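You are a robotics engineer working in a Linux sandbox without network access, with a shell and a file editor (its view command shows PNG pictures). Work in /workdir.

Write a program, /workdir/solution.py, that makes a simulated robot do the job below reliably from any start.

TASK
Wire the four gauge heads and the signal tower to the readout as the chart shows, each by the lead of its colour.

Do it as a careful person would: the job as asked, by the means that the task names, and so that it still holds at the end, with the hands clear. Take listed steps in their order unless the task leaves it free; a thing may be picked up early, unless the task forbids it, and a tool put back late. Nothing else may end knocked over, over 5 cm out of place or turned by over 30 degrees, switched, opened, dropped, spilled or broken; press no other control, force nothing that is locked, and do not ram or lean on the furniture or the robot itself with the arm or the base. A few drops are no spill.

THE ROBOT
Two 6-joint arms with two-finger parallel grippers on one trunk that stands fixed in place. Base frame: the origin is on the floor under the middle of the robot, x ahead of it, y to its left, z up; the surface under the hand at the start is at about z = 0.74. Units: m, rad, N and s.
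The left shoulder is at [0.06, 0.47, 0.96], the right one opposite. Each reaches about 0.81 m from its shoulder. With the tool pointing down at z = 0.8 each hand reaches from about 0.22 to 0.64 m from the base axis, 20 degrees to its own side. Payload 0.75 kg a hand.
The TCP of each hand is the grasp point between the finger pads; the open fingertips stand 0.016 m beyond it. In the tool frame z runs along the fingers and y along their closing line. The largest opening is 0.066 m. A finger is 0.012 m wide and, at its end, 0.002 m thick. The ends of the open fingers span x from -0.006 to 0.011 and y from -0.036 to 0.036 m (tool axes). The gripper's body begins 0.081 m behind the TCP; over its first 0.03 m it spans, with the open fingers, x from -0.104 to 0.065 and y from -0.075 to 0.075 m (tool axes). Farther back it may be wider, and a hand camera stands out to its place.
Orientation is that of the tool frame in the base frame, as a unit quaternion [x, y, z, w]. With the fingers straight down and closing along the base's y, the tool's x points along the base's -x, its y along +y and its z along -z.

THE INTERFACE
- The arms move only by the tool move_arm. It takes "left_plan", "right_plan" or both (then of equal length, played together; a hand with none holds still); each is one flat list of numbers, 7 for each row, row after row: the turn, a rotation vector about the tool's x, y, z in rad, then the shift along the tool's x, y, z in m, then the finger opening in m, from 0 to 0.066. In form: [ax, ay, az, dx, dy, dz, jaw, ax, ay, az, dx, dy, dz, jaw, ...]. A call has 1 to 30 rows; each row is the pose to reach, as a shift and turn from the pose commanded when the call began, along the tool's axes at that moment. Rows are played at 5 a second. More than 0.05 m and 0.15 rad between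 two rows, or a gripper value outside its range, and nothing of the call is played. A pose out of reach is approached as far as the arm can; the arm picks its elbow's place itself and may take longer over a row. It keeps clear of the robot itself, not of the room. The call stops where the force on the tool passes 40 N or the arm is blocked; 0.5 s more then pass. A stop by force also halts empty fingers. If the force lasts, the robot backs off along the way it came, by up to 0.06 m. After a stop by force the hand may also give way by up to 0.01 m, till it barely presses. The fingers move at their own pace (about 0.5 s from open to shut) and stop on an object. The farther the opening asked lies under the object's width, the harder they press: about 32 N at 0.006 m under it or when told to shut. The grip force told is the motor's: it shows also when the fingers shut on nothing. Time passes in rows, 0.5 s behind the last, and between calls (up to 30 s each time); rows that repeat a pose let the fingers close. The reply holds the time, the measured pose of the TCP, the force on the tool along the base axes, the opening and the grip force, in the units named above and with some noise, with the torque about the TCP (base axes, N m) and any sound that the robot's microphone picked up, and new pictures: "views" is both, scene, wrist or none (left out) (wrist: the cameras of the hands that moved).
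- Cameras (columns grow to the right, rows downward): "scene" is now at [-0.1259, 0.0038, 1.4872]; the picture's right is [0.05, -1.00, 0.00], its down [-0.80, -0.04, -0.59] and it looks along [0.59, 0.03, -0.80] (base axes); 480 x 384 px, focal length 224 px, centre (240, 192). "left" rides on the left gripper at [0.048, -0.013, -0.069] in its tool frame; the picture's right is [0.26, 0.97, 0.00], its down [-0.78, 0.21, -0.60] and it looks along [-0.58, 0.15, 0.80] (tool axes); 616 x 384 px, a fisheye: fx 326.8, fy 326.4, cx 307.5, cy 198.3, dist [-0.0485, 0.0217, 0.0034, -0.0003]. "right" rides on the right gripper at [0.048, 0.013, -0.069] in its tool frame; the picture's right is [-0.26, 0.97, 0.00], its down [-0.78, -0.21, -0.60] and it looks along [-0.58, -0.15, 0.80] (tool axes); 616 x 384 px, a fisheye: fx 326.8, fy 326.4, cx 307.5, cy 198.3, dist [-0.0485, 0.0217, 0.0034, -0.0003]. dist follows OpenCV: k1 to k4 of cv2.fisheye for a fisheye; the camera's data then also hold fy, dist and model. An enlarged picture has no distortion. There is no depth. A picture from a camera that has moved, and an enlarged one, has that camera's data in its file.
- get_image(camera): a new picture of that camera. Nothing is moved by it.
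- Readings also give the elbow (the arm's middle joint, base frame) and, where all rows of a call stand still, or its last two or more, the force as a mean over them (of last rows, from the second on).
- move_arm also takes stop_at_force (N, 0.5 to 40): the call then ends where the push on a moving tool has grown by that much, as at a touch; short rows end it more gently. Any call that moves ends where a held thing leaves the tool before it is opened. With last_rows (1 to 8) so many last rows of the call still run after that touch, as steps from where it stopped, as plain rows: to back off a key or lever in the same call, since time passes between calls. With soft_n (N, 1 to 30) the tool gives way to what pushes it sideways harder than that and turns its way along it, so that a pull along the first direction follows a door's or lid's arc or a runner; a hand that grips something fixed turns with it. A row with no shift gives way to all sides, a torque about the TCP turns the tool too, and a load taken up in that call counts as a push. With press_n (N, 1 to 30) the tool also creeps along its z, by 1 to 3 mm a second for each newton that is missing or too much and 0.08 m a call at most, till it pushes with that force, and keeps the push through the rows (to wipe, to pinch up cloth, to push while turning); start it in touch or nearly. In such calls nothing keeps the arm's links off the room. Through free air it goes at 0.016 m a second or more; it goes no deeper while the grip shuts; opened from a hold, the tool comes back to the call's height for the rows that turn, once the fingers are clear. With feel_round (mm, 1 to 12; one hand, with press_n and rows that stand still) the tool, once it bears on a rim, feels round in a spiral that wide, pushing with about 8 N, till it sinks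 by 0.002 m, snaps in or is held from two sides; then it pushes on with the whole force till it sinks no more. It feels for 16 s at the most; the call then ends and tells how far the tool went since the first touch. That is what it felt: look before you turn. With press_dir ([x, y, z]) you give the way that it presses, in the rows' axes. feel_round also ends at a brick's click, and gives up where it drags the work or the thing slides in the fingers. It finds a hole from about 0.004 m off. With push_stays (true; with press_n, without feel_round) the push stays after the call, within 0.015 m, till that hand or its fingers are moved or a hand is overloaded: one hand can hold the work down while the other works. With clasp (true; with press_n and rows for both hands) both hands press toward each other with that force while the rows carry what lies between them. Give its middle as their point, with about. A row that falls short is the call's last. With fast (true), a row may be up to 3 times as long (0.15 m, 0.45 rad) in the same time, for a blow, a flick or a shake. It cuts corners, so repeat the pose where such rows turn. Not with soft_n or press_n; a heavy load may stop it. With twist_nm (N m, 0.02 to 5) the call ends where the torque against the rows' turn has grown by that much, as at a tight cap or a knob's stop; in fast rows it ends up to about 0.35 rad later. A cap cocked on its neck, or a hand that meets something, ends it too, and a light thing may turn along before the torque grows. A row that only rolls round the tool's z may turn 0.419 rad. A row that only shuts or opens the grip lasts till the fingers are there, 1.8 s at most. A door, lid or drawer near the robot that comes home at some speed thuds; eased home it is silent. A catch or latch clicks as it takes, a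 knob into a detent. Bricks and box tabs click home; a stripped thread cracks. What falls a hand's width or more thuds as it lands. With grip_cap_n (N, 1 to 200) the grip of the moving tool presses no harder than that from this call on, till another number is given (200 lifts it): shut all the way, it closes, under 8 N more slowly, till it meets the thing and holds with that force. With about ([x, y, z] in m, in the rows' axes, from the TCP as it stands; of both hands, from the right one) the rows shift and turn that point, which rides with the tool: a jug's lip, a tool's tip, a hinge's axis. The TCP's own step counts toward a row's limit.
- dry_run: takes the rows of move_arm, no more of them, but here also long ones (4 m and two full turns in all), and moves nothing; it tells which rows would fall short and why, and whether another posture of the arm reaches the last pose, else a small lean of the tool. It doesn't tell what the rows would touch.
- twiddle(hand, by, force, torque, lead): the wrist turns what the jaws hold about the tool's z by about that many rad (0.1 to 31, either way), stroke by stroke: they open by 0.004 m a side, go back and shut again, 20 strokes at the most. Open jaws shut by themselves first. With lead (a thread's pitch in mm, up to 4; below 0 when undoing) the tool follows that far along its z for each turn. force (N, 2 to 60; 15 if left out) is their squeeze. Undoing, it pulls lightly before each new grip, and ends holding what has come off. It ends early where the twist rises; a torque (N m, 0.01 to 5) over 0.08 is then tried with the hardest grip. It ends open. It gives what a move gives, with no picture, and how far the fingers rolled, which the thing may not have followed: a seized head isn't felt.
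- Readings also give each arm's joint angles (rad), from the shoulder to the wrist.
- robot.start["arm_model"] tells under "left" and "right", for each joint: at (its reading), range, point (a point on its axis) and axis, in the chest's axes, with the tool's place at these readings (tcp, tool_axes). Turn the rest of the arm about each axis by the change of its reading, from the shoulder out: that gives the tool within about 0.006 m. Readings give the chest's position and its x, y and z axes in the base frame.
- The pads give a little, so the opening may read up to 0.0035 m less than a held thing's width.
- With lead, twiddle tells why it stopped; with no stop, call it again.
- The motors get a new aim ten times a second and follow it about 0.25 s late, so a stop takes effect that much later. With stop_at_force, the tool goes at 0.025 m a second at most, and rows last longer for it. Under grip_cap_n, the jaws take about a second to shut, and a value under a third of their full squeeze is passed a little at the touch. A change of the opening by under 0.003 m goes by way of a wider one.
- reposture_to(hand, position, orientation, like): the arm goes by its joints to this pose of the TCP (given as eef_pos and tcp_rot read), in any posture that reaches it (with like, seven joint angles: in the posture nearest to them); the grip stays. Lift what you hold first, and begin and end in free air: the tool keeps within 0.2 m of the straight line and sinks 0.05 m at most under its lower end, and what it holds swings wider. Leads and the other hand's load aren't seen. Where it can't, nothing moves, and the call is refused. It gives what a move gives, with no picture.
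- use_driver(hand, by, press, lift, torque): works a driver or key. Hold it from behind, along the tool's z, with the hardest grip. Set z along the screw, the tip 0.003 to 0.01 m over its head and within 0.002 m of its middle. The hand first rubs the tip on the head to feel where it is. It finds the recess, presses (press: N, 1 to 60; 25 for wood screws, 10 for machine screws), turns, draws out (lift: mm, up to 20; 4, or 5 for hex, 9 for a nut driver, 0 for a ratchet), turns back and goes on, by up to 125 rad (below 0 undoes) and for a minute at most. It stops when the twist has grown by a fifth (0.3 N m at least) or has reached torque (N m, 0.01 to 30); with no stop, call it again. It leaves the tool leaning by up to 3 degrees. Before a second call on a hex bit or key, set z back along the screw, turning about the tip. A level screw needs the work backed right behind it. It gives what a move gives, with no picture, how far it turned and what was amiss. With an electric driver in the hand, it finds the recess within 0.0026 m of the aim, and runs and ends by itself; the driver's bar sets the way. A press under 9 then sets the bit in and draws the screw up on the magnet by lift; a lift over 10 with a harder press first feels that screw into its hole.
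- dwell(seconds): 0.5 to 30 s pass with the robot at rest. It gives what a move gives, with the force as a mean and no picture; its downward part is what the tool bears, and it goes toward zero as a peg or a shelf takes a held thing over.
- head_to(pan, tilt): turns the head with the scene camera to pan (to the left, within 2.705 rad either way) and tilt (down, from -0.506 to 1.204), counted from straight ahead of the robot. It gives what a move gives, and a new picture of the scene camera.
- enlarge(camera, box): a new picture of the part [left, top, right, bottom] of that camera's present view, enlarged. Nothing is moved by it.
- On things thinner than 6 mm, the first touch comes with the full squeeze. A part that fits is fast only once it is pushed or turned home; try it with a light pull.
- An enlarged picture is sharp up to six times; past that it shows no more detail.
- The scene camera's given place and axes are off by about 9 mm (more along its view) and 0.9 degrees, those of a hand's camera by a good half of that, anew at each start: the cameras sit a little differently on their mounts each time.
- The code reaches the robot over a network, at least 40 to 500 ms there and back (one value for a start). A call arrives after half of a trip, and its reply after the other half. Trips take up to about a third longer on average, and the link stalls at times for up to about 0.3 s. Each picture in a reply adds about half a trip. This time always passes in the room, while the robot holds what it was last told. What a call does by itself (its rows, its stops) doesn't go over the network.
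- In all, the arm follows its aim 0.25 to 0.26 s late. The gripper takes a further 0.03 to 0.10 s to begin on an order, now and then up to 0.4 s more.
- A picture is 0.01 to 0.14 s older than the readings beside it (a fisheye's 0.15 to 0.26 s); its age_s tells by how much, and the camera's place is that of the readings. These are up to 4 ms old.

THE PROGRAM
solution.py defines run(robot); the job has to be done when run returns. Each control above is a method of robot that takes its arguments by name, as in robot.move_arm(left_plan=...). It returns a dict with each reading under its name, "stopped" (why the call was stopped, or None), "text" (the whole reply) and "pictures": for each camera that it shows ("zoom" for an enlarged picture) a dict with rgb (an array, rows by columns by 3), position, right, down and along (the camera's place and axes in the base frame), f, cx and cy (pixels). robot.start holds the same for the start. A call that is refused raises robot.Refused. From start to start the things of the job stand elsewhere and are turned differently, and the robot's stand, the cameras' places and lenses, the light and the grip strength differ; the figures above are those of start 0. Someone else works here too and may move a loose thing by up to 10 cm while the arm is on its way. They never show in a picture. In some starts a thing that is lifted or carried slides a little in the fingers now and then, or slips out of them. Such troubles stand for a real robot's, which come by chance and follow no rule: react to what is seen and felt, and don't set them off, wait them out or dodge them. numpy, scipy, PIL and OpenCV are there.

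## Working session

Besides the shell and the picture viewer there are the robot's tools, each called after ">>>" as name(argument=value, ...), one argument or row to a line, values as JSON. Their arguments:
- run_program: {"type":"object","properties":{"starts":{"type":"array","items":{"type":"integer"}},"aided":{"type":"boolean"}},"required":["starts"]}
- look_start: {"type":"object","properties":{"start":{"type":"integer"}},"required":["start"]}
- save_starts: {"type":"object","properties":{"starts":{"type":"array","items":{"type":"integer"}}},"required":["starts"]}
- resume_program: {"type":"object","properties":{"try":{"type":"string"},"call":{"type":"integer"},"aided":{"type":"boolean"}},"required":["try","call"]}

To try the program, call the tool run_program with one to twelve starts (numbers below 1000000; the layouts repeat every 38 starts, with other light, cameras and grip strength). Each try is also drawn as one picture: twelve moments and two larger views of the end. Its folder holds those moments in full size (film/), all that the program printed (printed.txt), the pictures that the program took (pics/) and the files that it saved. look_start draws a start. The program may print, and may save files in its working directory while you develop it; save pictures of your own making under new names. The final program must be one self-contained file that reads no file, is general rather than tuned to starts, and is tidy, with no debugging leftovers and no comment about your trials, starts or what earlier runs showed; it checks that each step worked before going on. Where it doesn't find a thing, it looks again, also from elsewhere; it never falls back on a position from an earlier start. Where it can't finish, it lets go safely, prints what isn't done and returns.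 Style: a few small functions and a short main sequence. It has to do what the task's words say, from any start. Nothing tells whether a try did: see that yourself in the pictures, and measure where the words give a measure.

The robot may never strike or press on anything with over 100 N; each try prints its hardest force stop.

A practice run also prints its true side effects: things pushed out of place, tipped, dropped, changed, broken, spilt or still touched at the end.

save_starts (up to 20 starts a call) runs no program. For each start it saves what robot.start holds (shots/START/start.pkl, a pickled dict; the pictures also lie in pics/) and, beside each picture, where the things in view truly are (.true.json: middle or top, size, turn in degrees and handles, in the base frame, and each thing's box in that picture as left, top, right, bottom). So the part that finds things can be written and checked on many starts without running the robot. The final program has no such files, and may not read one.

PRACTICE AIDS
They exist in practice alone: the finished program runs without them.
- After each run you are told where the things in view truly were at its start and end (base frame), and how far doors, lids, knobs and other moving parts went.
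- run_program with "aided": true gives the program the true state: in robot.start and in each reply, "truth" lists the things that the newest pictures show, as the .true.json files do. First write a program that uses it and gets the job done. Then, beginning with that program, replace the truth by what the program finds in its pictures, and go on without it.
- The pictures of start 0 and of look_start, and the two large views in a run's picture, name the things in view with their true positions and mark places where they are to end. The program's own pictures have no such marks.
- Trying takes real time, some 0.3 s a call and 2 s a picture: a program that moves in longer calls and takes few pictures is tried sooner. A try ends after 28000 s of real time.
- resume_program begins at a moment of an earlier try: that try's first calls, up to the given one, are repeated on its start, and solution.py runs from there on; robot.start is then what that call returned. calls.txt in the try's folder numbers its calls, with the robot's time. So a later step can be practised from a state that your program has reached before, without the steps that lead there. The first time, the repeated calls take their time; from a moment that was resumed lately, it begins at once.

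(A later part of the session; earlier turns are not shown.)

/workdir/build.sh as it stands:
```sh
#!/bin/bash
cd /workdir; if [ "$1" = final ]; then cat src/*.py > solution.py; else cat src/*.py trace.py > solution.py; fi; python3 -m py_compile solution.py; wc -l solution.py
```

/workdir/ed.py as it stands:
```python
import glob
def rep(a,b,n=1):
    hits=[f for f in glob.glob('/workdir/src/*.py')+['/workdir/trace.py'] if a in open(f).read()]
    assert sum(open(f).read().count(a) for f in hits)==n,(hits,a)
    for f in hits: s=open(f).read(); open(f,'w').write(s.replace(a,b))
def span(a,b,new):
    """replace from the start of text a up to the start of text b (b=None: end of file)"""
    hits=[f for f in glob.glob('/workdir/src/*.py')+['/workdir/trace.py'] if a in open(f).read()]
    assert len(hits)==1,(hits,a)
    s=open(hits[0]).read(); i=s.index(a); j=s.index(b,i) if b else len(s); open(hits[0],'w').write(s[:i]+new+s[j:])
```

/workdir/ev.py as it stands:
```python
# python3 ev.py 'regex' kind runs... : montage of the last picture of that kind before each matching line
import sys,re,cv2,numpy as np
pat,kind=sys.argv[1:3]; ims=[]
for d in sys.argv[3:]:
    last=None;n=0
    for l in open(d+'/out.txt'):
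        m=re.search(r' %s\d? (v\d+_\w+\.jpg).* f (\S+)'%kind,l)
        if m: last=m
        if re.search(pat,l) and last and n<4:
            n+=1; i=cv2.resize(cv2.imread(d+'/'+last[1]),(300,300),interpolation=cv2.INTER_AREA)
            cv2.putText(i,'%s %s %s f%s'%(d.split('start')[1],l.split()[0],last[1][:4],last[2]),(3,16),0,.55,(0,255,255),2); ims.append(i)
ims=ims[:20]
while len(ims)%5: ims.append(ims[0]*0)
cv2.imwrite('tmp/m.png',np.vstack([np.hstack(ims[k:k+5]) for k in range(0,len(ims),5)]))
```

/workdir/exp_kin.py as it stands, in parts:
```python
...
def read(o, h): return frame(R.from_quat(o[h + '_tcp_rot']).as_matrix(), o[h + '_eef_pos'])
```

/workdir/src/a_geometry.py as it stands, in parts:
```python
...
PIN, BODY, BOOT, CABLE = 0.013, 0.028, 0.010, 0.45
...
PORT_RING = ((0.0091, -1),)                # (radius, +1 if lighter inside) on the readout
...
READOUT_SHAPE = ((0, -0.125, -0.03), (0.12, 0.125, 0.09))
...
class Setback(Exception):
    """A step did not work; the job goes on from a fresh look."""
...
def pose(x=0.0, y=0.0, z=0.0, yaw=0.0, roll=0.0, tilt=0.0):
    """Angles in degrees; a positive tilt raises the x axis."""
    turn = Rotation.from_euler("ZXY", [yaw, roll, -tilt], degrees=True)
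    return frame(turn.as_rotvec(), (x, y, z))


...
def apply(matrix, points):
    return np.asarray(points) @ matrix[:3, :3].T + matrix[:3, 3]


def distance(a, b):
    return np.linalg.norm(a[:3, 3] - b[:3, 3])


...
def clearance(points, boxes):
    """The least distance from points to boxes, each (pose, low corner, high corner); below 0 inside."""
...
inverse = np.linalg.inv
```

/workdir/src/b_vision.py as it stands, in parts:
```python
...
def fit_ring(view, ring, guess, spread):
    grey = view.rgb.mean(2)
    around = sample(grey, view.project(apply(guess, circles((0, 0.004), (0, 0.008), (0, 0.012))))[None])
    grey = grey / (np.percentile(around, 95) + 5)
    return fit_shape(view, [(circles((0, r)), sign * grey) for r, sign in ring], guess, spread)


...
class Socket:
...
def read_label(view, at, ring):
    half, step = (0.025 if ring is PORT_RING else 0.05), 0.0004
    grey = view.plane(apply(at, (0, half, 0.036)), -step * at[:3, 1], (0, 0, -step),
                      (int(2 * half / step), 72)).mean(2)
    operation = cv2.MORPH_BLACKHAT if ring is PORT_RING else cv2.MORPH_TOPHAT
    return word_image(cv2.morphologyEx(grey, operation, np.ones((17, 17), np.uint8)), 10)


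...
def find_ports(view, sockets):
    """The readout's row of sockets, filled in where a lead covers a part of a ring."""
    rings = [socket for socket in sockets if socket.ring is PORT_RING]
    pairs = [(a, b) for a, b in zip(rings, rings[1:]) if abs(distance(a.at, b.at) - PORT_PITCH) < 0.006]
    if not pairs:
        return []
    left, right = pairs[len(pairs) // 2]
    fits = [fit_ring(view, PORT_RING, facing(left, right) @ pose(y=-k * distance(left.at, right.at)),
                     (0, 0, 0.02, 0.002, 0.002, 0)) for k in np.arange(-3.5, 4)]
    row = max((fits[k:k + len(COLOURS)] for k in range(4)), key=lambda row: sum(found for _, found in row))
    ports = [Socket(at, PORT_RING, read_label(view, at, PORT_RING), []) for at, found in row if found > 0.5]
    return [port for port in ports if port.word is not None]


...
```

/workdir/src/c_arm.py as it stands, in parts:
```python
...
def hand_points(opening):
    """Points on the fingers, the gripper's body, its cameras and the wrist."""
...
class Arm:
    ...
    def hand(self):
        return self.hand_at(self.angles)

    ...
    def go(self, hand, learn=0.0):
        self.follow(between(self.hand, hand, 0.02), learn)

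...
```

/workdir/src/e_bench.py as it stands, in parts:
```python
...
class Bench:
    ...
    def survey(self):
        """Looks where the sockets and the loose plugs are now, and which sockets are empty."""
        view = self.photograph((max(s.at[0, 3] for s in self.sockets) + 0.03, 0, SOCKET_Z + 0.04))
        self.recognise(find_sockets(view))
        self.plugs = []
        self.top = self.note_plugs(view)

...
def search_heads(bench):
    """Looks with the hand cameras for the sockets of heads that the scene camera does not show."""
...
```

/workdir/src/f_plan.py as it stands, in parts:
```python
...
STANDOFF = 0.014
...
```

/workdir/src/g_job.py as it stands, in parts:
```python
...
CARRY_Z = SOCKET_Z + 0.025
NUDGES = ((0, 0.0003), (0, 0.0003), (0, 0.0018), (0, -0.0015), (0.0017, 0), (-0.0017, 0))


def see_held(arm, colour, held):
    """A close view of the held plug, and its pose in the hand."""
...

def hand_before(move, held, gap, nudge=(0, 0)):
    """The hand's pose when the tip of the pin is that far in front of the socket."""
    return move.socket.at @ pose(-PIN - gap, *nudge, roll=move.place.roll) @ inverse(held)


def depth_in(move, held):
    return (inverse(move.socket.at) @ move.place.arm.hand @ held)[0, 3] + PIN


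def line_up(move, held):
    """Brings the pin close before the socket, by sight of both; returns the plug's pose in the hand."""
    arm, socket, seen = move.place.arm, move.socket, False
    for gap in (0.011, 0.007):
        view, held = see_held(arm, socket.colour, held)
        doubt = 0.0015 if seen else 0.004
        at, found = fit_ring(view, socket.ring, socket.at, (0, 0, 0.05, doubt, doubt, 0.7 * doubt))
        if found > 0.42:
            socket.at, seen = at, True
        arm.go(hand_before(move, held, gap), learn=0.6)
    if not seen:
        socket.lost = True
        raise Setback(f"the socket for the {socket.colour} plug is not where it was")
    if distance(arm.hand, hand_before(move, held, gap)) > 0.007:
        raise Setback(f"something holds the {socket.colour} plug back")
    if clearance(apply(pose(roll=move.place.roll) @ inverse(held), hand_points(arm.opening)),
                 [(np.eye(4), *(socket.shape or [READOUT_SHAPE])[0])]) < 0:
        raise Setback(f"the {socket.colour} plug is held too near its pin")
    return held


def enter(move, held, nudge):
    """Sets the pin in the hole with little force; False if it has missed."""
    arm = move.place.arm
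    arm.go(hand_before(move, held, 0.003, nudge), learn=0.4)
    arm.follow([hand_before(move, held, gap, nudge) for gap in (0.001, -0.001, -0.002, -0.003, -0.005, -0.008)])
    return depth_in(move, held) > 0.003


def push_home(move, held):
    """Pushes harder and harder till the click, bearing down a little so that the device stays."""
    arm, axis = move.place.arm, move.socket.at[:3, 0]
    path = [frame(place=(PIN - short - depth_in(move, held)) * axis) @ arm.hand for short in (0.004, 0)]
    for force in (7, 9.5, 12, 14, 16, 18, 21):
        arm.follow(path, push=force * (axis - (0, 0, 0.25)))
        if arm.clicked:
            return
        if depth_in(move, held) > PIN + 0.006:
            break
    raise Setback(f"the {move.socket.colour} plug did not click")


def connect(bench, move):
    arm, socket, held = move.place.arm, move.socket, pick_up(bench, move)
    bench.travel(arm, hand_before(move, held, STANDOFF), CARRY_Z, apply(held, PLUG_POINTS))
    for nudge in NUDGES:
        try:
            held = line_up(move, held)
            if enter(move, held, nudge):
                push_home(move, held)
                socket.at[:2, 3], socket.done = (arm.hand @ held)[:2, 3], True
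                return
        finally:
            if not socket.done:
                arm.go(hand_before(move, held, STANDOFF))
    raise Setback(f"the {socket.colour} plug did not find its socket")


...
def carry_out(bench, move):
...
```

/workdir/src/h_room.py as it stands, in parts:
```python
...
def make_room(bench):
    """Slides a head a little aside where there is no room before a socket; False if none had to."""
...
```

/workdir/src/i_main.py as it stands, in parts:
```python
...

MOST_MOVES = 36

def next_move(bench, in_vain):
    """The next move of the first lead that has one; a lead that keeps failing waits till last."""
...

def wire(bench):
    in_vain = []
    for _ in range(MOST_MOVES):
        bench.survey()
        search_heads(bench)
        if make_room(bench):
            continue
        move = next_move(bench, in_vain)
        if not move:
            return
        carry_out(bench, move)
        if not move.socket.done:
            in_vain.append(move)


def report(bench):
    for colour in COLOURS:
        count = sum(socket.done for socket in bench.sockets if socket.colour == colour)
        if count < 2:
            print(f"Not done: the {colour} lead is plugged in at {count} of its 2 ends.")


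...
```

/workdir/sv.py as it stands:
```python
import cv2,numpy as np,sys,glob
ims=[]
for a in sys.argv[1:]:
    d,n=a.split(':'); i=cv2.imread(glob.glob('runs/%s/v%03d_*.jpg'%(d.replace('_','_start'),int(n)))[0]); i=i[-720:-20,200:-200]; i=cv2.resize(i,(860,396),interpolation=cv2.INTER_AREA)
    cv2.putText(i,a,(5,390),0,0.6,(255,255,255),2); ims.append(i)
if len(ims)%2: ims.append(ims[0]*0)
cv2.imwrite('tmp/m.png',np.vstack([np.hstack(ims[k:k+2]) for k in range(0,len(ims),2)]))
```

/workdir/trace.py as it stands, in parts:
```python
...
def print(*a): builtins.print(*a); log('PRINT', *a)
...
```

```bash
cd /workdir && python3 sv.py 023_22:91 023_22:99 023_22:103 023_22:104 023_22:113 023_21:3; sed -n 376,512p runs/023_start22/out.txt | grep -E "MOVE|go|PRINT" | cut -c1-170 | head -80; cat runs/023_start22/printed.txt | head -5; cat shots/22/pics/*scene*.true.json | head -c 1500
```

```text
[406] MOVE left yellow (387.9 200.0 747.3 y-85.2 r0.0 t-0.0) grip (-20.0 0.0 -4.4 y-0.0 r0.0 t23.0) connect (455.9 60.3 770.0 y7.4 r0.0 t-0.0) costs 0.6 0.0 0.0 tangle 0.
[407]     go l 19 (386.3 220.0 787.9 y-85.2 r-0.0 t23.0) err [-5.8 -3.3  1.4] F [0.9, 1.1, 1.5] 0.0294 
[408]     go l 1 (386.3 220.0 773.0 y-85.2 r0.0 t23.0) err [-5.  -3.1 -1.6] F [-1.3, 2.1, 1.2] 0.0294 
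[410]     go l 1 (386.3 216.1 761.1 y-85.9 r0.0 t23.0) err [-2.  -2.8  0.4] F [-2.5, 0.8, 2.2] 0.0294 
[412]     go l 1 (386.3 216.0 752.3 y-85.8 r0.0 t23.0) err [ 0.4 -2.2  1. ] F [0.6, 0.3, 1.8] 0.0294 
[413]     go l 1 (386.3 216.0 743.3 y-85.8 r0.0 t23.0) err [-0.8 -1.4 -0.7] F [-0.9, 1.2, 1.3] 0.0294 
[415]     go l 3 (386.3 216.0 783.3 y-85.8 r0.0 t23.0) err [ 2.8 -2.7  2.6] F [0.1, -1.1, -2.7] 0.0135 
[417]     go l 20 (410.7 54.0 764.9 y7.1 r-0.0 t21.8) err [11.2 13.  -4.6] F [-1.9, 7.9, 0.9] 0.0135 
[419]     go l 1 (414.0 54.8 764.7 y9.0 r-0.0 t21.9) err [ 9.1 10.8 -0.9] F [-0.7, 6.4, -0.7] 0.0135 
[421]     go l 1 (417.9 55.6 764.6 y10.2 r0.0 t21.4) err [4.5 4.6 0.9] F [-1.8, 10.2, 0.7] 0.0135 
[422]     go l 1 (410.7 54.0 764.9 y7.1 r-0.0 t21.8) err [ 5.9  3.2 -0.7] F [3.4, 0.6, -3.1] 0.0135 
[422] PRINT Looking again: the socket for the yellow plug is not where it was.
[423]     go l 28 (386.3 220.0 745.0 y-85.2 r-0.0 t23.0) err [-0.7 -5.4  4.1] F [0.4, 0.0, 0.9] 0.0135 
[424]     go l 1 (385.6 214.6 749.0 y-85.7 r0.3 t24.2) err [-1.4 -3.7  0.5] F [1.9, -1.5, -0.6] 0.0135 
[426]     go l 2 (382.6 225.3 781.4 y-86.2 r0.5 t24.6) err [-3.  -3.6  1.5] F [2.5, -1.8, -1.8] 0.0285 
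[427]     go l 22 (280.0 500.0 1030.0 y-0.0 r0.0 t0.0) err [-4.4  1.4  3.6] F [0.9, -0.4, -0.6] 0.0285 
[434] MOVE left yellow (375.6 187.4 747.3 y-107.8 r0.0 t-0.0) grip (-20.0 0.0 -4.4 y-0.0 r0.0 t23.0) connect (455.9 60.4 770.0 y7.4 r0.0 t-0.0) costs 2.1 0.0 0.0 tangle 0
[435]     go l 22 (381.7 206.5 788.0 y-107.8 r0.0 t23.0) err [-5.2 -0.9 -1.7] F [0.9, 0.1, 1.6] 0.0285 
[436]     go l 1 (381.7 206.5 772.9 y-107.8 r0.0 t23.0) err [-3.1 -1.7 -1.2] F [-0.6, -0.3, 1.2] 0.0285 
[438]     go l 1 (380.8 204.2 760.9 y-107.4 r0.0 t23.0) err [-2.1 -3.2  1. ] F [0.0, -1.0, 1.1] 0.0285 
[440]     go l 1 (380.9 204.1 752.1 y-107.4 r0.0 t23.0) err [-3.2 -2.6 -2.4] F [-1.8, 1.6, 1.9] 0.0285 
[441]     go l 1 (380.9 204.1 743.1 y-107.4 r0.0 t23.0) err [-0.  -2.3 -1.3] F [-2.8, 1.2, 2.4] 0.0285 
[443]     go l 3 (380.9 204.1 783.1 y-107.4 r-0.0 t23.0) err [ 0.9 -2.8 -3. ] F [2.3, -1.9, -2.5] 0.0135 
[445]     go l 22 (412.3 54.5 763.7 y6.5 r-0.0 t21.5) err [ 4.6  6.6 -2.8] F [-1.2, 3.5, 1.5] 0.0135 
[447]     go l 1 (415.7 54.2 764.8 y6.7 r-0.0 t21.4) err [ 3.6  3.8 -1.7] F [0.2, 4.6, 0.3] 0.0135 
[449]     go l 1 (419.6 54.7 764.9 y6.7 r-0.0 t21.5) err [ 3.2  4.  -1.3] F [-1.6, 6.0, -1.5] 0.0135 
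[450]     go l 1 (423.5 55.2 765.2 y6.7 r-0.0 t21.5) err [3.4 3.4 0.3] F [-3.0, 8.9, 0.2] 0.0135 
[451]     go l 6 (434.4 56.6 765.2 y6.7 r-0.0 t21.5) err [-2.9  0.6 -0.7] F [-6.5, 10.4, 1.4] 0.0135 
[452]     go l 2 (439.3 58.1 764.4 y6.5 r0.3 t21.2) err [-0.8  0.4 -0.5] F [-10.5, 4.2, 1.7] 0.0135 push 7
[453]     go l 2 (439.3 58.1 764.4 y6.5 r0.3 t21.2) err [ 0.4  0.7 -0.4] F [-10.2, 3.1, 1.1] 0.0135 push 10
[454]     go l 1 (439.7 58.8 764.1 y6.0 r0.1 t21.5) err [ 0.5 -0.8 -0.2] F [2.3, 0.3, 3.6] 0.0135 
[456]     go l 2 (421.5 51.8 796.4 y5.9 r-0.1 t22.1) err [-7.2 -6.9 -4.2] F [2.5, -4.8, -1.5] 0.0285 
[457]     go l 16 (280.0 500.0 1030.0 y-0.0 r0.0 t0.0) err [1.5 4.  6. ] F [1.1, -1.0, -0.9] 0.0285 
[464] MOVE left yellow (433.7 204.0 747.3 y-84.7 r8.0 t-0.0) grip (-18.0 0.0 -4.4 y-0.0 r0.0 t-0.0) hand_over (370.0 180.0 747.3 y-90.0 r0.0 t-0.0) costs 4.9 1.3 0.0 tang
[465]     go l 16 (426.4 221.4 787.6 y-84.7 r8.0 t-0.0) err [-6.1 -7.3  0. ] F [0.6, -0.1, 1.8] 0.0276 
[466]     go l 1 (428.5 221.6 772.7 y-84.7 r8.0 t-0.0) err [-6.8 -5.7 -2.8] F [-2.8, 1.7, 1.7] 0.0276 
[468]     go l 1 (430.6 218.2 761.0 y-85.7 r8.0 t-0.0) err [-1.2 -4.  -1.4] F [-2.4, 1.7, 1.0] 0.0276 
[470]     go l 1 (431.9 218.4 752.2 y-85.6 r8.0 t-0.0) err [-0.6 -3.5  0.5] F [-1.5, 0.4, 1.4] 0.0276 
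[471]     go l 1 (433.1 218.5 743.3 y-85.6 r8.0 t-0.0) err [ 0.3 -2.2 -0.2] F [-2.4, 1.8, 0.5] 0.0276 
[473]     go l 3 (427.6 218.0 782.9 y-85.6 r8.0 t-0.0) err [ 0.1  5.7 -7.3] F [5.4, 3.1, -6.5] 0.0135 
[475]     go l 6 (370.0 198.0 745.0 y-90.0 r0.0 t-0.0) err [13.5 11.   2.5] F [3.2, 8.2, 1.9] 0.0135 
[476]     go l 1 (383.5 209.0 747.4 y-89.0 r0.6 t-0.3) err [ 2.   1.3 -0.3] F [1.3, 3.5, -0.2] 0.0135 
[478]     go l 2 (378.5 202.3 782.1 y-89.9 r0.7 t0.1) err [-5.6 -8.1  0.6] F [0.8, -0.5, -3.2] 0.0285 
[479]     go l 17 (280.0 500.0 1030.0 y-0.0 r0.0 t0.0) err [-4.4  2.3  5.4] F [0.8, -0.3, -1.2] 0.0285 
[486] MOVE left yellow (393.2 243.2 742.3 y-98.8 r0.0 t-0.0) grip (-8.0 -0.0 -4.4 y180.0 r0.0 t23.0) tug (360.3 280.8 747.3 y-98.8 r0.0 t-0.0) costs 5.3 1.0 0.0 tangle 0.
[487]     go l 17 (394.4 251.1 778.0 y81.2 r0.0 t23.0) err [ -3.1 -11.8   0.7] F [0.6, -0.6, 2.1] 0.0237 
[488]     go l 1 (394.4 251.1 763.0 y81.2 r0.0 t23.0) err [-2.1 -5.1  0.6] F [0.6, 0.4, 2.6] 0.0237 
[489]     go l 1 (394.4 251.1 752.0 y81.2 r0.0 t23.0) err [-2.7 -3.6 -0.7] F [-0.5, 0.8, 0.9] 0.0237 
[490]     go l 2 (394.4 251.1 745.0 y81.2 r0.0 t23.0) err [-2.5 -4.3 -1.1] F [-0.6, 0.1, 1.5] 0.0237 
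[491]     go l 2 (394.4 251.1 743.0 y81.2 r0.0 t23.0) err [-3.2 -3.6 -1.3] F [-1.3, 1.1, 3.4] 0.0237 
[492]     go l 2 (394.4 251.1 741.0 y81.2 r0.0 t23.0) err [-3.  -3.6  0.6] F [-1.4, 1.0, 5.6] 0.024 
[494]     go l 1 (394.4 251.1 749.9 y81.2 r0.0 t23.0) err [-4.4 -3.5 -6.8] F [1.1, -0.7, -2.0] 0.003 
[495]     go l 3 (361.5 288.7 748.0 y81.2 r-0.0 t23.0) err [  6.7 -26.9   3. ] F [12.3, -16.0, -1.4] 0.0033 
[496]     go l 1 (368.2 261.9 750.9 y79.3 r-2.7 t20.8) err [ 3.8 -4.6  0.7] F [7.7, -2.4, -1.4] 0.003 
[498]     go l 2 (363.9 244.1 783.9 y78.8 r-3.4 t20.1) err [-6.3 -5.7 -7.4] F [0.7, -0.7, -2.7] 0.0291 
[499]     go l 18 (280.0 500.0 1030.0 y-0.0 r0.0 t0.0) err [1.8 3.7 0.4] F [2.3, -0.3, 0.0] 0.0291 
[506] MOVE left yellow (369.0 207.6 747.3 y-102.5 r8.0 t0.0) grip (-20.0 0.0 -4.4 y-0.0 r0.0 t23.0) connect (477.4 196.5 770.0 y-6.1 r0.0 t-0.0) costs 1.6 0.1 0.0 tangle 
[507]     go l 23 (367.8 228.4 787.6 y-102.5 r8.0 t23.0) err [ -8.5 -10.1  -1.6] F [-0.3, 0.2, 0.8] 0.027 
[508]     go l 1 (369.8 227.9 772.7 y-102.5 r8.0 t23.0) err [-8.7 -7.5 -0.2] F [-1.3, 0.6, 1.3] 0.027 
[510]     go l 1 (369.4 224.5 760.7 y-98.9 r8.0 t23.0) err [-2.7 -4.6  0.4] F [0.6, 1.0, 2.6] 0.027 
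[512]     go l 1 (370.9 223.9 751.9 y-98.9 r8.0 t23.0) err [-2.6 -2.2 -0. ] F [-1.6, 0.7, 1.2] 0.027 
[513]     go l 1 (372.1 223.7 742.9 y-98.9 r8.0 t23.0) err [-3.1 -2.8  1.1] F [-5.4, 4.7, 8.4] 0.0276 
[515]     go l 2 (366.6 224.5 782.5 y-98.9 r8.0 t23.0) err [ 2.3  5.3 -4.5] F [5.0, 1.7, -5.5] 0.0135 
[517]     go l 17 (434.7 200.7 764.4 y-5.2 r-0.0 t26.5) err [ 8.7 16.1  0.4] F [-0.1, 6.9, 0.6] 0.0138 
[519]     go l 5 (436.0 200.6 767.4 y-4.0 r0.9 t-7.8) err [ 5.3 18.1 -2.8] F [-3.7, 9.7, -0.7] 0.0138 
[521]     go l 1 (439.9 200.0 767.5 y-5.1 r0.9 t-7.7) err [ 4.5 15.2 -4.8] F [-3.8, 12.5, -1.4] 0.0138 
[522]     go l 5 (434.7 200.7 764.4 y-5.2 r-0.0 t26.5) err [ 6.7 11.2 -3.7] F [3.7, 8.3, -4.0] 0.0138 
[522] PRINT Looking again: the socket for the yellow plug is not where it was.
[523]     go l 29 (373.9 227.0 745.0 y-102.5 r8.0 t23.0) err [ -7.9 -20.2  13. ] F [-7.9, 1.8, 24.6] 0.0138 
[524]     go l 1 (366.0 206.9 758.0 y-104.3 r8.8 t25.0) err [-2.9 -4.4 -0.1] F [-0.8, 0.8, 7.8] 0.0135 
[526]     go l 2 (360.5 218.3 786.7 y-104.8 r8.5 t25.2) err [-6.5 -4.6 -7.7] F [1.9, -0.7, -2.3] 0.0285 
[527]     go l 25 (280.0 500.0 1030.0 y-0.0 r0.0 t0.0) err [-2.9  2.5 -5.8] F [0.6, 0.3, -1.9] 0.0285 
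[534] MOVE left yellow (318.7 153.2 747.3 y-116.0 r0.0 t-0.0) grip (-19.0 0.0 -4.4 y-0.0 r0.0 t29.0) connect (477.4 196.4 770.0 y-6.2 r0.0 t-0.0) costs 2.8 0.3 0.3 tangle
[535]     go l 24 (327.0 170.3 788.0 y-116.0 r0.0 t29.0) err [-6.9 -2.7 -6.2] F [0.6, -0.8, 2.2] 0.0285 
[536]     go l 1 (327.0 170.3 773.0 y-116.0 r0.0 t29.0) err [-6.  -3.7 -3.1] F [-1.8, 2.4, 1.9] 0.0285 
[538]     go l 1 (325.5 168.2 761.4 y-116.2 r-0.0 t29.0) err [-3.8 -2.1 -0.5] F [-2.3, 1.0, 0.4] 0.0285 
[540]     go l 1 (325.7 168.3 752.9 y-116.1 r0.0 t29.0) err [-1.3 -1.  -0.7] F [-0.5, 0.8, 0.7] 0.0285 
[541]     go l 1 (325.7 168.3 743.9 y-116.1 r-0.0 t29.0) err [-2.  -0.8  0.3] F [-1.9, 1.3, 1.7] 0.0285 
[543]     go l 2 (325.7 168.3 783.9 y-116.1 r0.0 t29.0) err [-0.8 -1.4 -2.8] F [-0.2, -0.9, -2.4] 0.0135 
[545]     go l 22 (433.5 200.8 766.5 y-6.4 r-0.0 t27.8) err [ 1.  -5.3  2.8] F [0.7, -0.4, 1.5] 0.0135 
Looking again: the right arm fell short (stopped in row 1 (right hand): the force on the tool passed its limit at 40 N (the readings are from after the stop); the commanded pose is now the measured one).
Looking again: the socket for the yellow plug is not where it was.
Looking again: the socket for the yellow plug is not where it was.
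Looking again: the socket for the blue plug is not where it was.
Looking again: the socket for the blue plug is not where it was.
{"time_s": 0.0, "things": [{"name": "blue lead", "centre": [0.256, -0.135, 0.743], "corners": [[0.306, -0.188, 0.742], [0.277, -0.033, 0.747], [0.233, -0.037, 0.747], [0.209, -0.195, 0.742]], "top_z": 0.747, "box": [244, 195, 285, 216]}, {"name": "blue plug", "centre": [0.231, -0.013, 0.747], "size": [0.015, 0.015, 0.051], "yaw": -178.0, "tilt": 90, "foot_top_z": [0.74, 0.755], "box": [234, 212, 246, 216]}, {"name": "blue plug", "centre": [0.275, -0.01, 0.747], "size": [0.015, 0.015, 0.051], "yaw": 9.0, "tilt": 90, "foot_top_z": [0.74, 0.755], "box": [233, 203, 244, 207]}, {"name": "yellow lead", "centre": [0.404, 0.345, 0.743], "corners": [[0.433, 0.235, 0.747], [0.417, 0.441, 0.742], [0.375, 0.434, 0.742], [0.39, 0.232, 0.747]], "top_z": 0.747, "box": [143, 179, 187, 193]}, {"name": "yellow plug", "centre": [0.392, 0.209, 0.747], "size": [0.015, 0.015, 0.051], "yaw": 10.0, "tilt": 90, "foot_top_z": [0.74, 0.755]}, {"name": "yellow plug", "centre": [0.435, 0.212, 0.747], "size": [0.015, 0.015, 0.051], "yaw": -178.0, "tilt": 90, "foot_top_z": [0.74, 0.755]}, {"name": "green lead", "centre": [0.292, -0.368, 0.743], "corners": [[0.318, -0.457, 0.742], [0.304, -0.255, 0.747], [0.26, -0.259, 0.747], [0.279, -0.459, 0.742]], "top_z": 0.747, "box": [292, 192, 338, 206]}, {"name": "green plug", "centre": [0.258, -0.236, 0.747], "size": [0.015, 0.015, 0.051], "yaw": 170.0, "tilt": 90, "foot_top_z": [0.74, 0.755], "box": [284, 204, 295, 208]}, {"name": "green plug", "centre": [0.302, 
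```

View /workdir/tmp/m.png

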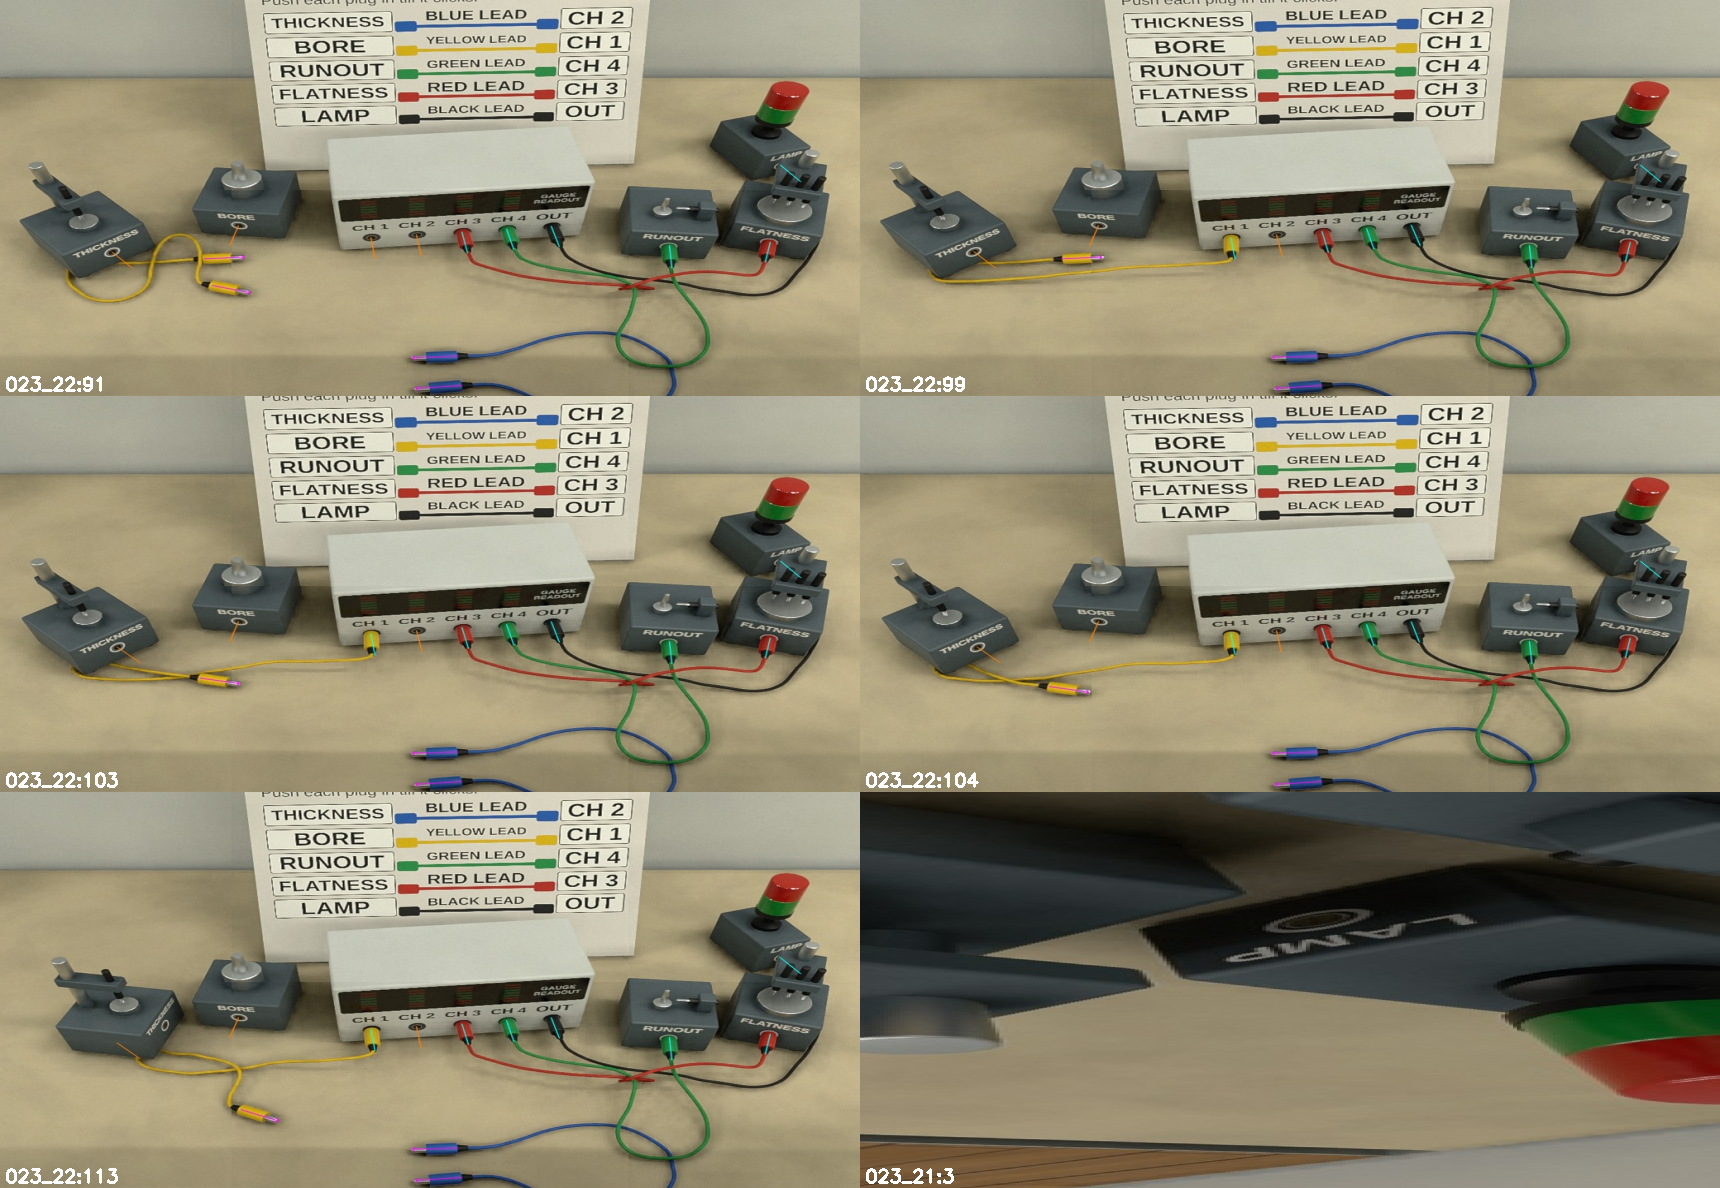

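```bash
cd /workdir && cat > an11.py <<'E'
import re,sys,numpy as np,collections
R=[]
for d in sys.argv[1:]:
    L=open(d+'/out.txt').read().split('\n')
    for i,l in enumerate(L):
        if 'ENTER True' in l:
            x=float(re.search(r'\((\S+)',l)[1])+13
            seq=[]
            for m in L[i+1:]:
                if 'HOME' in m: break
                if 'push' in m: seq.append([float(t) for t in re.search(r'err \[(.*?)\]',m)[1].split()])
            R.append((d[5:],l.split()[0],'True' in m,x,seq,m.split()[3]))
ok=[r for r in R if r[2]]
print('n',len(ok),'pushes',collections.Counter((r[5],len(r[4])) for r in ok))
for k in range(4):
    e=np.array([r[4][k] for r in ok if len(r[4])>k+1])
    print(k,len(e),'x',np.percentile(e[:,0],[0,2,10,50,90,100]).round(1),'y',np.percentile(e[:,1],[0,2,50,98,100]).round(1),'z',np.percentile(e[:,2],[0,2,50,98,100]).round(1))
for r in R:
    if not r[2] or len(r[4])>4: print(r)
E
python3 an11.py runs/020_* runs/023_*
```

```text
n 137 pushes Counter({('2', 1): 39, ('1', 1): 33, ('2', 2): 23, ('1', 2): 22, ('1', 3): 11, ('2', 3): 4, ('1', 4): 3, ('2', 4): 1, ('2', 5): 1})
0 65 x [-4.6 -4.3 -3.7 -2.4 -1.  -0.4] y [-2.1 -1.6  0.   1.1  2.6] z [-1.5 -0.6  0.   0.3  0.4]
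1 20 x [-4.  -4.  -3.4 -1.6 -0.5 -0.3] y [-1.4 -1.2 -0.1  1.5  1.7] z [-1.6 -1.6 -0.2  0.2  0.3]
2 5 x [-3.1 -2.9 -2.3 -0.7 -0.1 -0.1] y [-0.5 -0.4  0.4  1.   1. ] z [-1.8 -1.8 -0.6 -0.3 -0.3]
3 1 x [-2.1 -2.1 -2.1 -2.1 -2.1 -2.1] y [0.6 0.6 0.6 0.6 0.6] z [-1.2 -1.2 -1.2 -1.2 -1.2]
('023_start19', '[375]', False, 3.9000000000000004, [[-4.6, -0.4, -0.6], [-3.9, -0.1, -0.6], [-1.7, 0.5, -0.2], [-0.6, 0.7, -0.2], [0.8, 1.0, 0.0], [2.5, 1.0, 0.2], [4.5, 0.6, 0.6]], '2')
('023_start19', '[660]', False, 4.4, [[-6.4, 3.0, -2.4], [-5.9, 2.9, -3.4], [-5.7, 2.7, -3.6], [-5.6, 2.7, -3.7], [-5.4, 2.6, -3.8], [-5.0, 2.5, -3.8], [-4.6, 2.2, -4.2]], '2')
('023_start21', '[298]', False, 4.6, [[6.7, 0.5, 26.5]], '1')
('023_start21', '[329]', False, 4.199999999999999, [[10.9, 0.7, 36.5]], '1')
('023_start21', '[438]', False, 4.800000000000001, [[-1.6, -1.2, 12.3], [4.0, 0.1, 21.0], [15.7, 8.4, 18.7]], '1')
('023_start8', '[446]', True, 5.5, [[-4.3, 0.5, -1.5], [-4.0, 0.4, -1.6], [-3.1, 0.4, -1.5], [-2.1, 0.6, -1.2], [-0.1, 0.3, -0.7]], '2')
```

```bash
cd /workdir && python3 ev.py 'socket for the (yellow|red|green|black) plug is not' ring runs/023_start{18,19,22,8,10,11,20} runs/020_*
```

```text
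(no output)
```

View /workdir/tmp/m.png

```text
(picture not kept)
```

```bash
cd /workdir && cat > e3.py <<'E'
from ed import *
rep('''NUDGES = ((0, 0.0003), (0, 0.0003), (0, 0.0018), (0, -0.0015), (0.0017, 0), (-0.0017, 0))
''','''# Where the pin is aimed, one after the other: toward the arm's own side, and up.
NUDGES = np.array([(0.6, 0.6), (0.6, 0.6), (2, 0.5), (0.5, 2), (0.5, -1.2), (-1.2, 0.3)]) / 1000
''')
span('def hand_before(move','def enter(move','''def hand_before(move, held, gap, nudge=(0, 0)):
    """The hand's pose when the tip of the pin is that far in front of the socket."""
    side, up = nudge
    return move.socket.at @ pose(-PIN - gap, side * move.place.arm.sign, up, roll=move.place.roll) @ inverse(held)


def depth_in(move, held):
    return (inverse(move.socket.at) @ move.place.arm.hand @ held)[0, 3] + PIN


def see_socket(view, socket, doubt, enough):
    at, found = fit_ring(view, socket.ring, socket.at, (0, 0, 0.05, doubt, doubt, 0.7 * doubt))
    if found > enough:
        socket.at = at
    return found > enough


def line_up(move, held, nudge):
    """Brings the pin close before the socket, by sight of both; returns the plug's pose in the hand."""
    arm, socket = move.place.arm, move.socket
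    for aside in (0, 0.007, 0.014):
        if aside:
            arm.go(hand_before(move, held, STANDOFF, (-aside, 0)))
        view, held = see_held(arm, socket.colour, held)
        if see_socket(view, socket, 0.004, 0.42):
            break
    else:
        socket.lost = True
        raise Setback(f"the socket for the {socket.colour} plug is not where it was")
    if aside:
        arm.go(hand_before(move, held, STANDOFF + 0.002, nudge))
    arm.go(hand_before(move, held, 0.011, nudge), learn=0.6)
    view, held = see_held(arm, socket.colour, held)
    see_socket(view, socket, 0.0015, 0.33)
    arm.go(hand_before(move, held, 0.007, nudge), learn=0.6)
    if distance(arm.hand, hand_before(move, held, 0.007, nudge)) > 0.007:
        raise Setback(f"something holds the {socket.colour} plug back")
    if clearance(apply(pose(roll=move.place.roll) @ inverse(held), hand_points(arm.opening)),
                 [(np.eye(4), *socket.shape[0])]) < 0:
        raise Setback(f"the {socket.colour} plug is held too near its pin")
    return held


''')
rep('''        if depth_in(move, held) > PIN + 0.006:
            break
''','''        off_line = np.linalg.norm(np.cross((arm.hand - path[-1])[:3, 3], axis))
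        if off_line > 0.0035 or depth_in(move, held) > PIN + 0.006:
            break
''')
rep('held = line_up(move, held)','held = line_up(move, held, nudge)')
rep('''    ports = [Socket(at, PORT_RING, read_label(view, at, PORT_RING), []) for at, found in row if found > 0.5]
''','''    ports = [Socket(at, PORT_RING, read_label(view, at, PORT_RING), [READOUT_SHAPE])
             for at, found in row if found > 0.5]
''')
rep('MOST_MOVES = 36','MOST_MOVES = 45')
span('def wire(bench)','def report(','''def wire(bench):
    """One move at a time, with a fresh look at the bench before the first and after each."""
    in_vain = []
    bench.survey()
    for _ in range(MOST_MOVES):
        search_heads(bench)
        if not make_room(bench):
            move = next_move(bench, in_vain)
            if not move:
                return
            carry_out(bench, move)
            if not move.socket.done:
                in_vain.append(move)
        bench.survey()


''')
E
python3 e3.py && ./build.sh && timeout 500 python3 mock.py runs/015_start4 70 | tail -5; cat mock.py | head -40
```

```text
1701 solution.py
Not done: the red lead is plugged in at 1 of its 2 ends.
Not done: the yellow lead is plugged in at 0 of its 2 ends.
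Not done: the blue lead is plugged in at 0 of its 2 ends.
123 760
# smoke test: runs solution.py against a perfect kinematic robot with canned vision
import sys,os,pickle,numpy as np,cv2
d=os.path.abspath(sys.argv[1]); os.makedirs('/workdir/tmp/mock',exist_ok=True); os.chdir('/workdir/tmp/mock'); os.system('rm -f v*')
src=open('/workdir/solution.py').read(); main,_,tr=src.partition('# ================================================================ DEV'); exec(main)
dd,st=pickle.load(open([d+'/'+f for f in sorted(os.listdir(d)) if f.endswith('station.pkl')][0],'rb')); V=View.__new__(View); V.__dict__.update(dd); V.rgb=cv2.imdecode(dd['rgb'],1).astype('f4')
class R:
    Refused=KeyError; start=pickle.load(open(d+'/start.pkl','rb')); n=0; rows=0
    def __init__(s): s.k={h:Arm(s,h) for h in ('left','right')}; s.o=dict(s.start)
    def head_to(s,**k): return s.o
    def dwell(s,**k): return s.o
    def get_image(s,**k): return s.o
    def enlarge(s,camera,box): return {'text':'','pictures':{'zoom':s.start['pictures'][camera]}}
    def move_arm(s,**k):
        h=[n for n in k if n.endswith('plan')][0][:-5]; a=s.k[h]; rows=np.array(k[h+'_plan']).reshape(-1,7); prev=np.eye(4); assert len(rows)<=30; R.n+=1; R.rows+=len(rows)
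        for r in rows:
            D=frame(r[:3],r[3:6]); assert distance(D,prev)<=.05 and np.linalg.norm(turn_of(inverse(prev)@D))<=.15; prev=D; a.angles=a.unchain(a.aim@D,a.angles)
        a.aim=a.aim@D; s.o={**s.o,h+'_eef_pos':a.aim[:3,3],h+'_tcp_rot':Rotation.from_matrix(a.aim[:3,:3]).as_quat(),h+'_joint angles':np.insert(a.angles,2,0),h+'_opening':max(r[6],.0134),'text':'heard: snap'}; return s.o
Bench.photograph=lambda *a: V
def calibrate(b):
    b.camera_error=np.r_[turn_of(inverse(given_pose(b.overview))@V.camera),(inverse(given_pose(b.overview))@V.camera)[:3,3]]
    for a in b.arms: a.lags*=0
fit_plug=lambda v,c,g,s:(g,1); _fr=fit_ring; fit_ring=lambda v,r,g,s:_fr(v,r,g,s) if v is V else (g,1)
_sv=Bench.survey
def sv(b):
    done=[s.done for s in b.sockets]; _sv(b)
    for s,x in zip(b.sockets,done): s.done=x
    b.plugs=[p for c in COLOURS for p in b.loose(c)[:len(b.empty(c))]]
    if R.n>int(sys.argv[2]): b.plugs=[]
Bench.survey=sv
exec('#'+tr); run(R()); print(R.n,R.rows)
```

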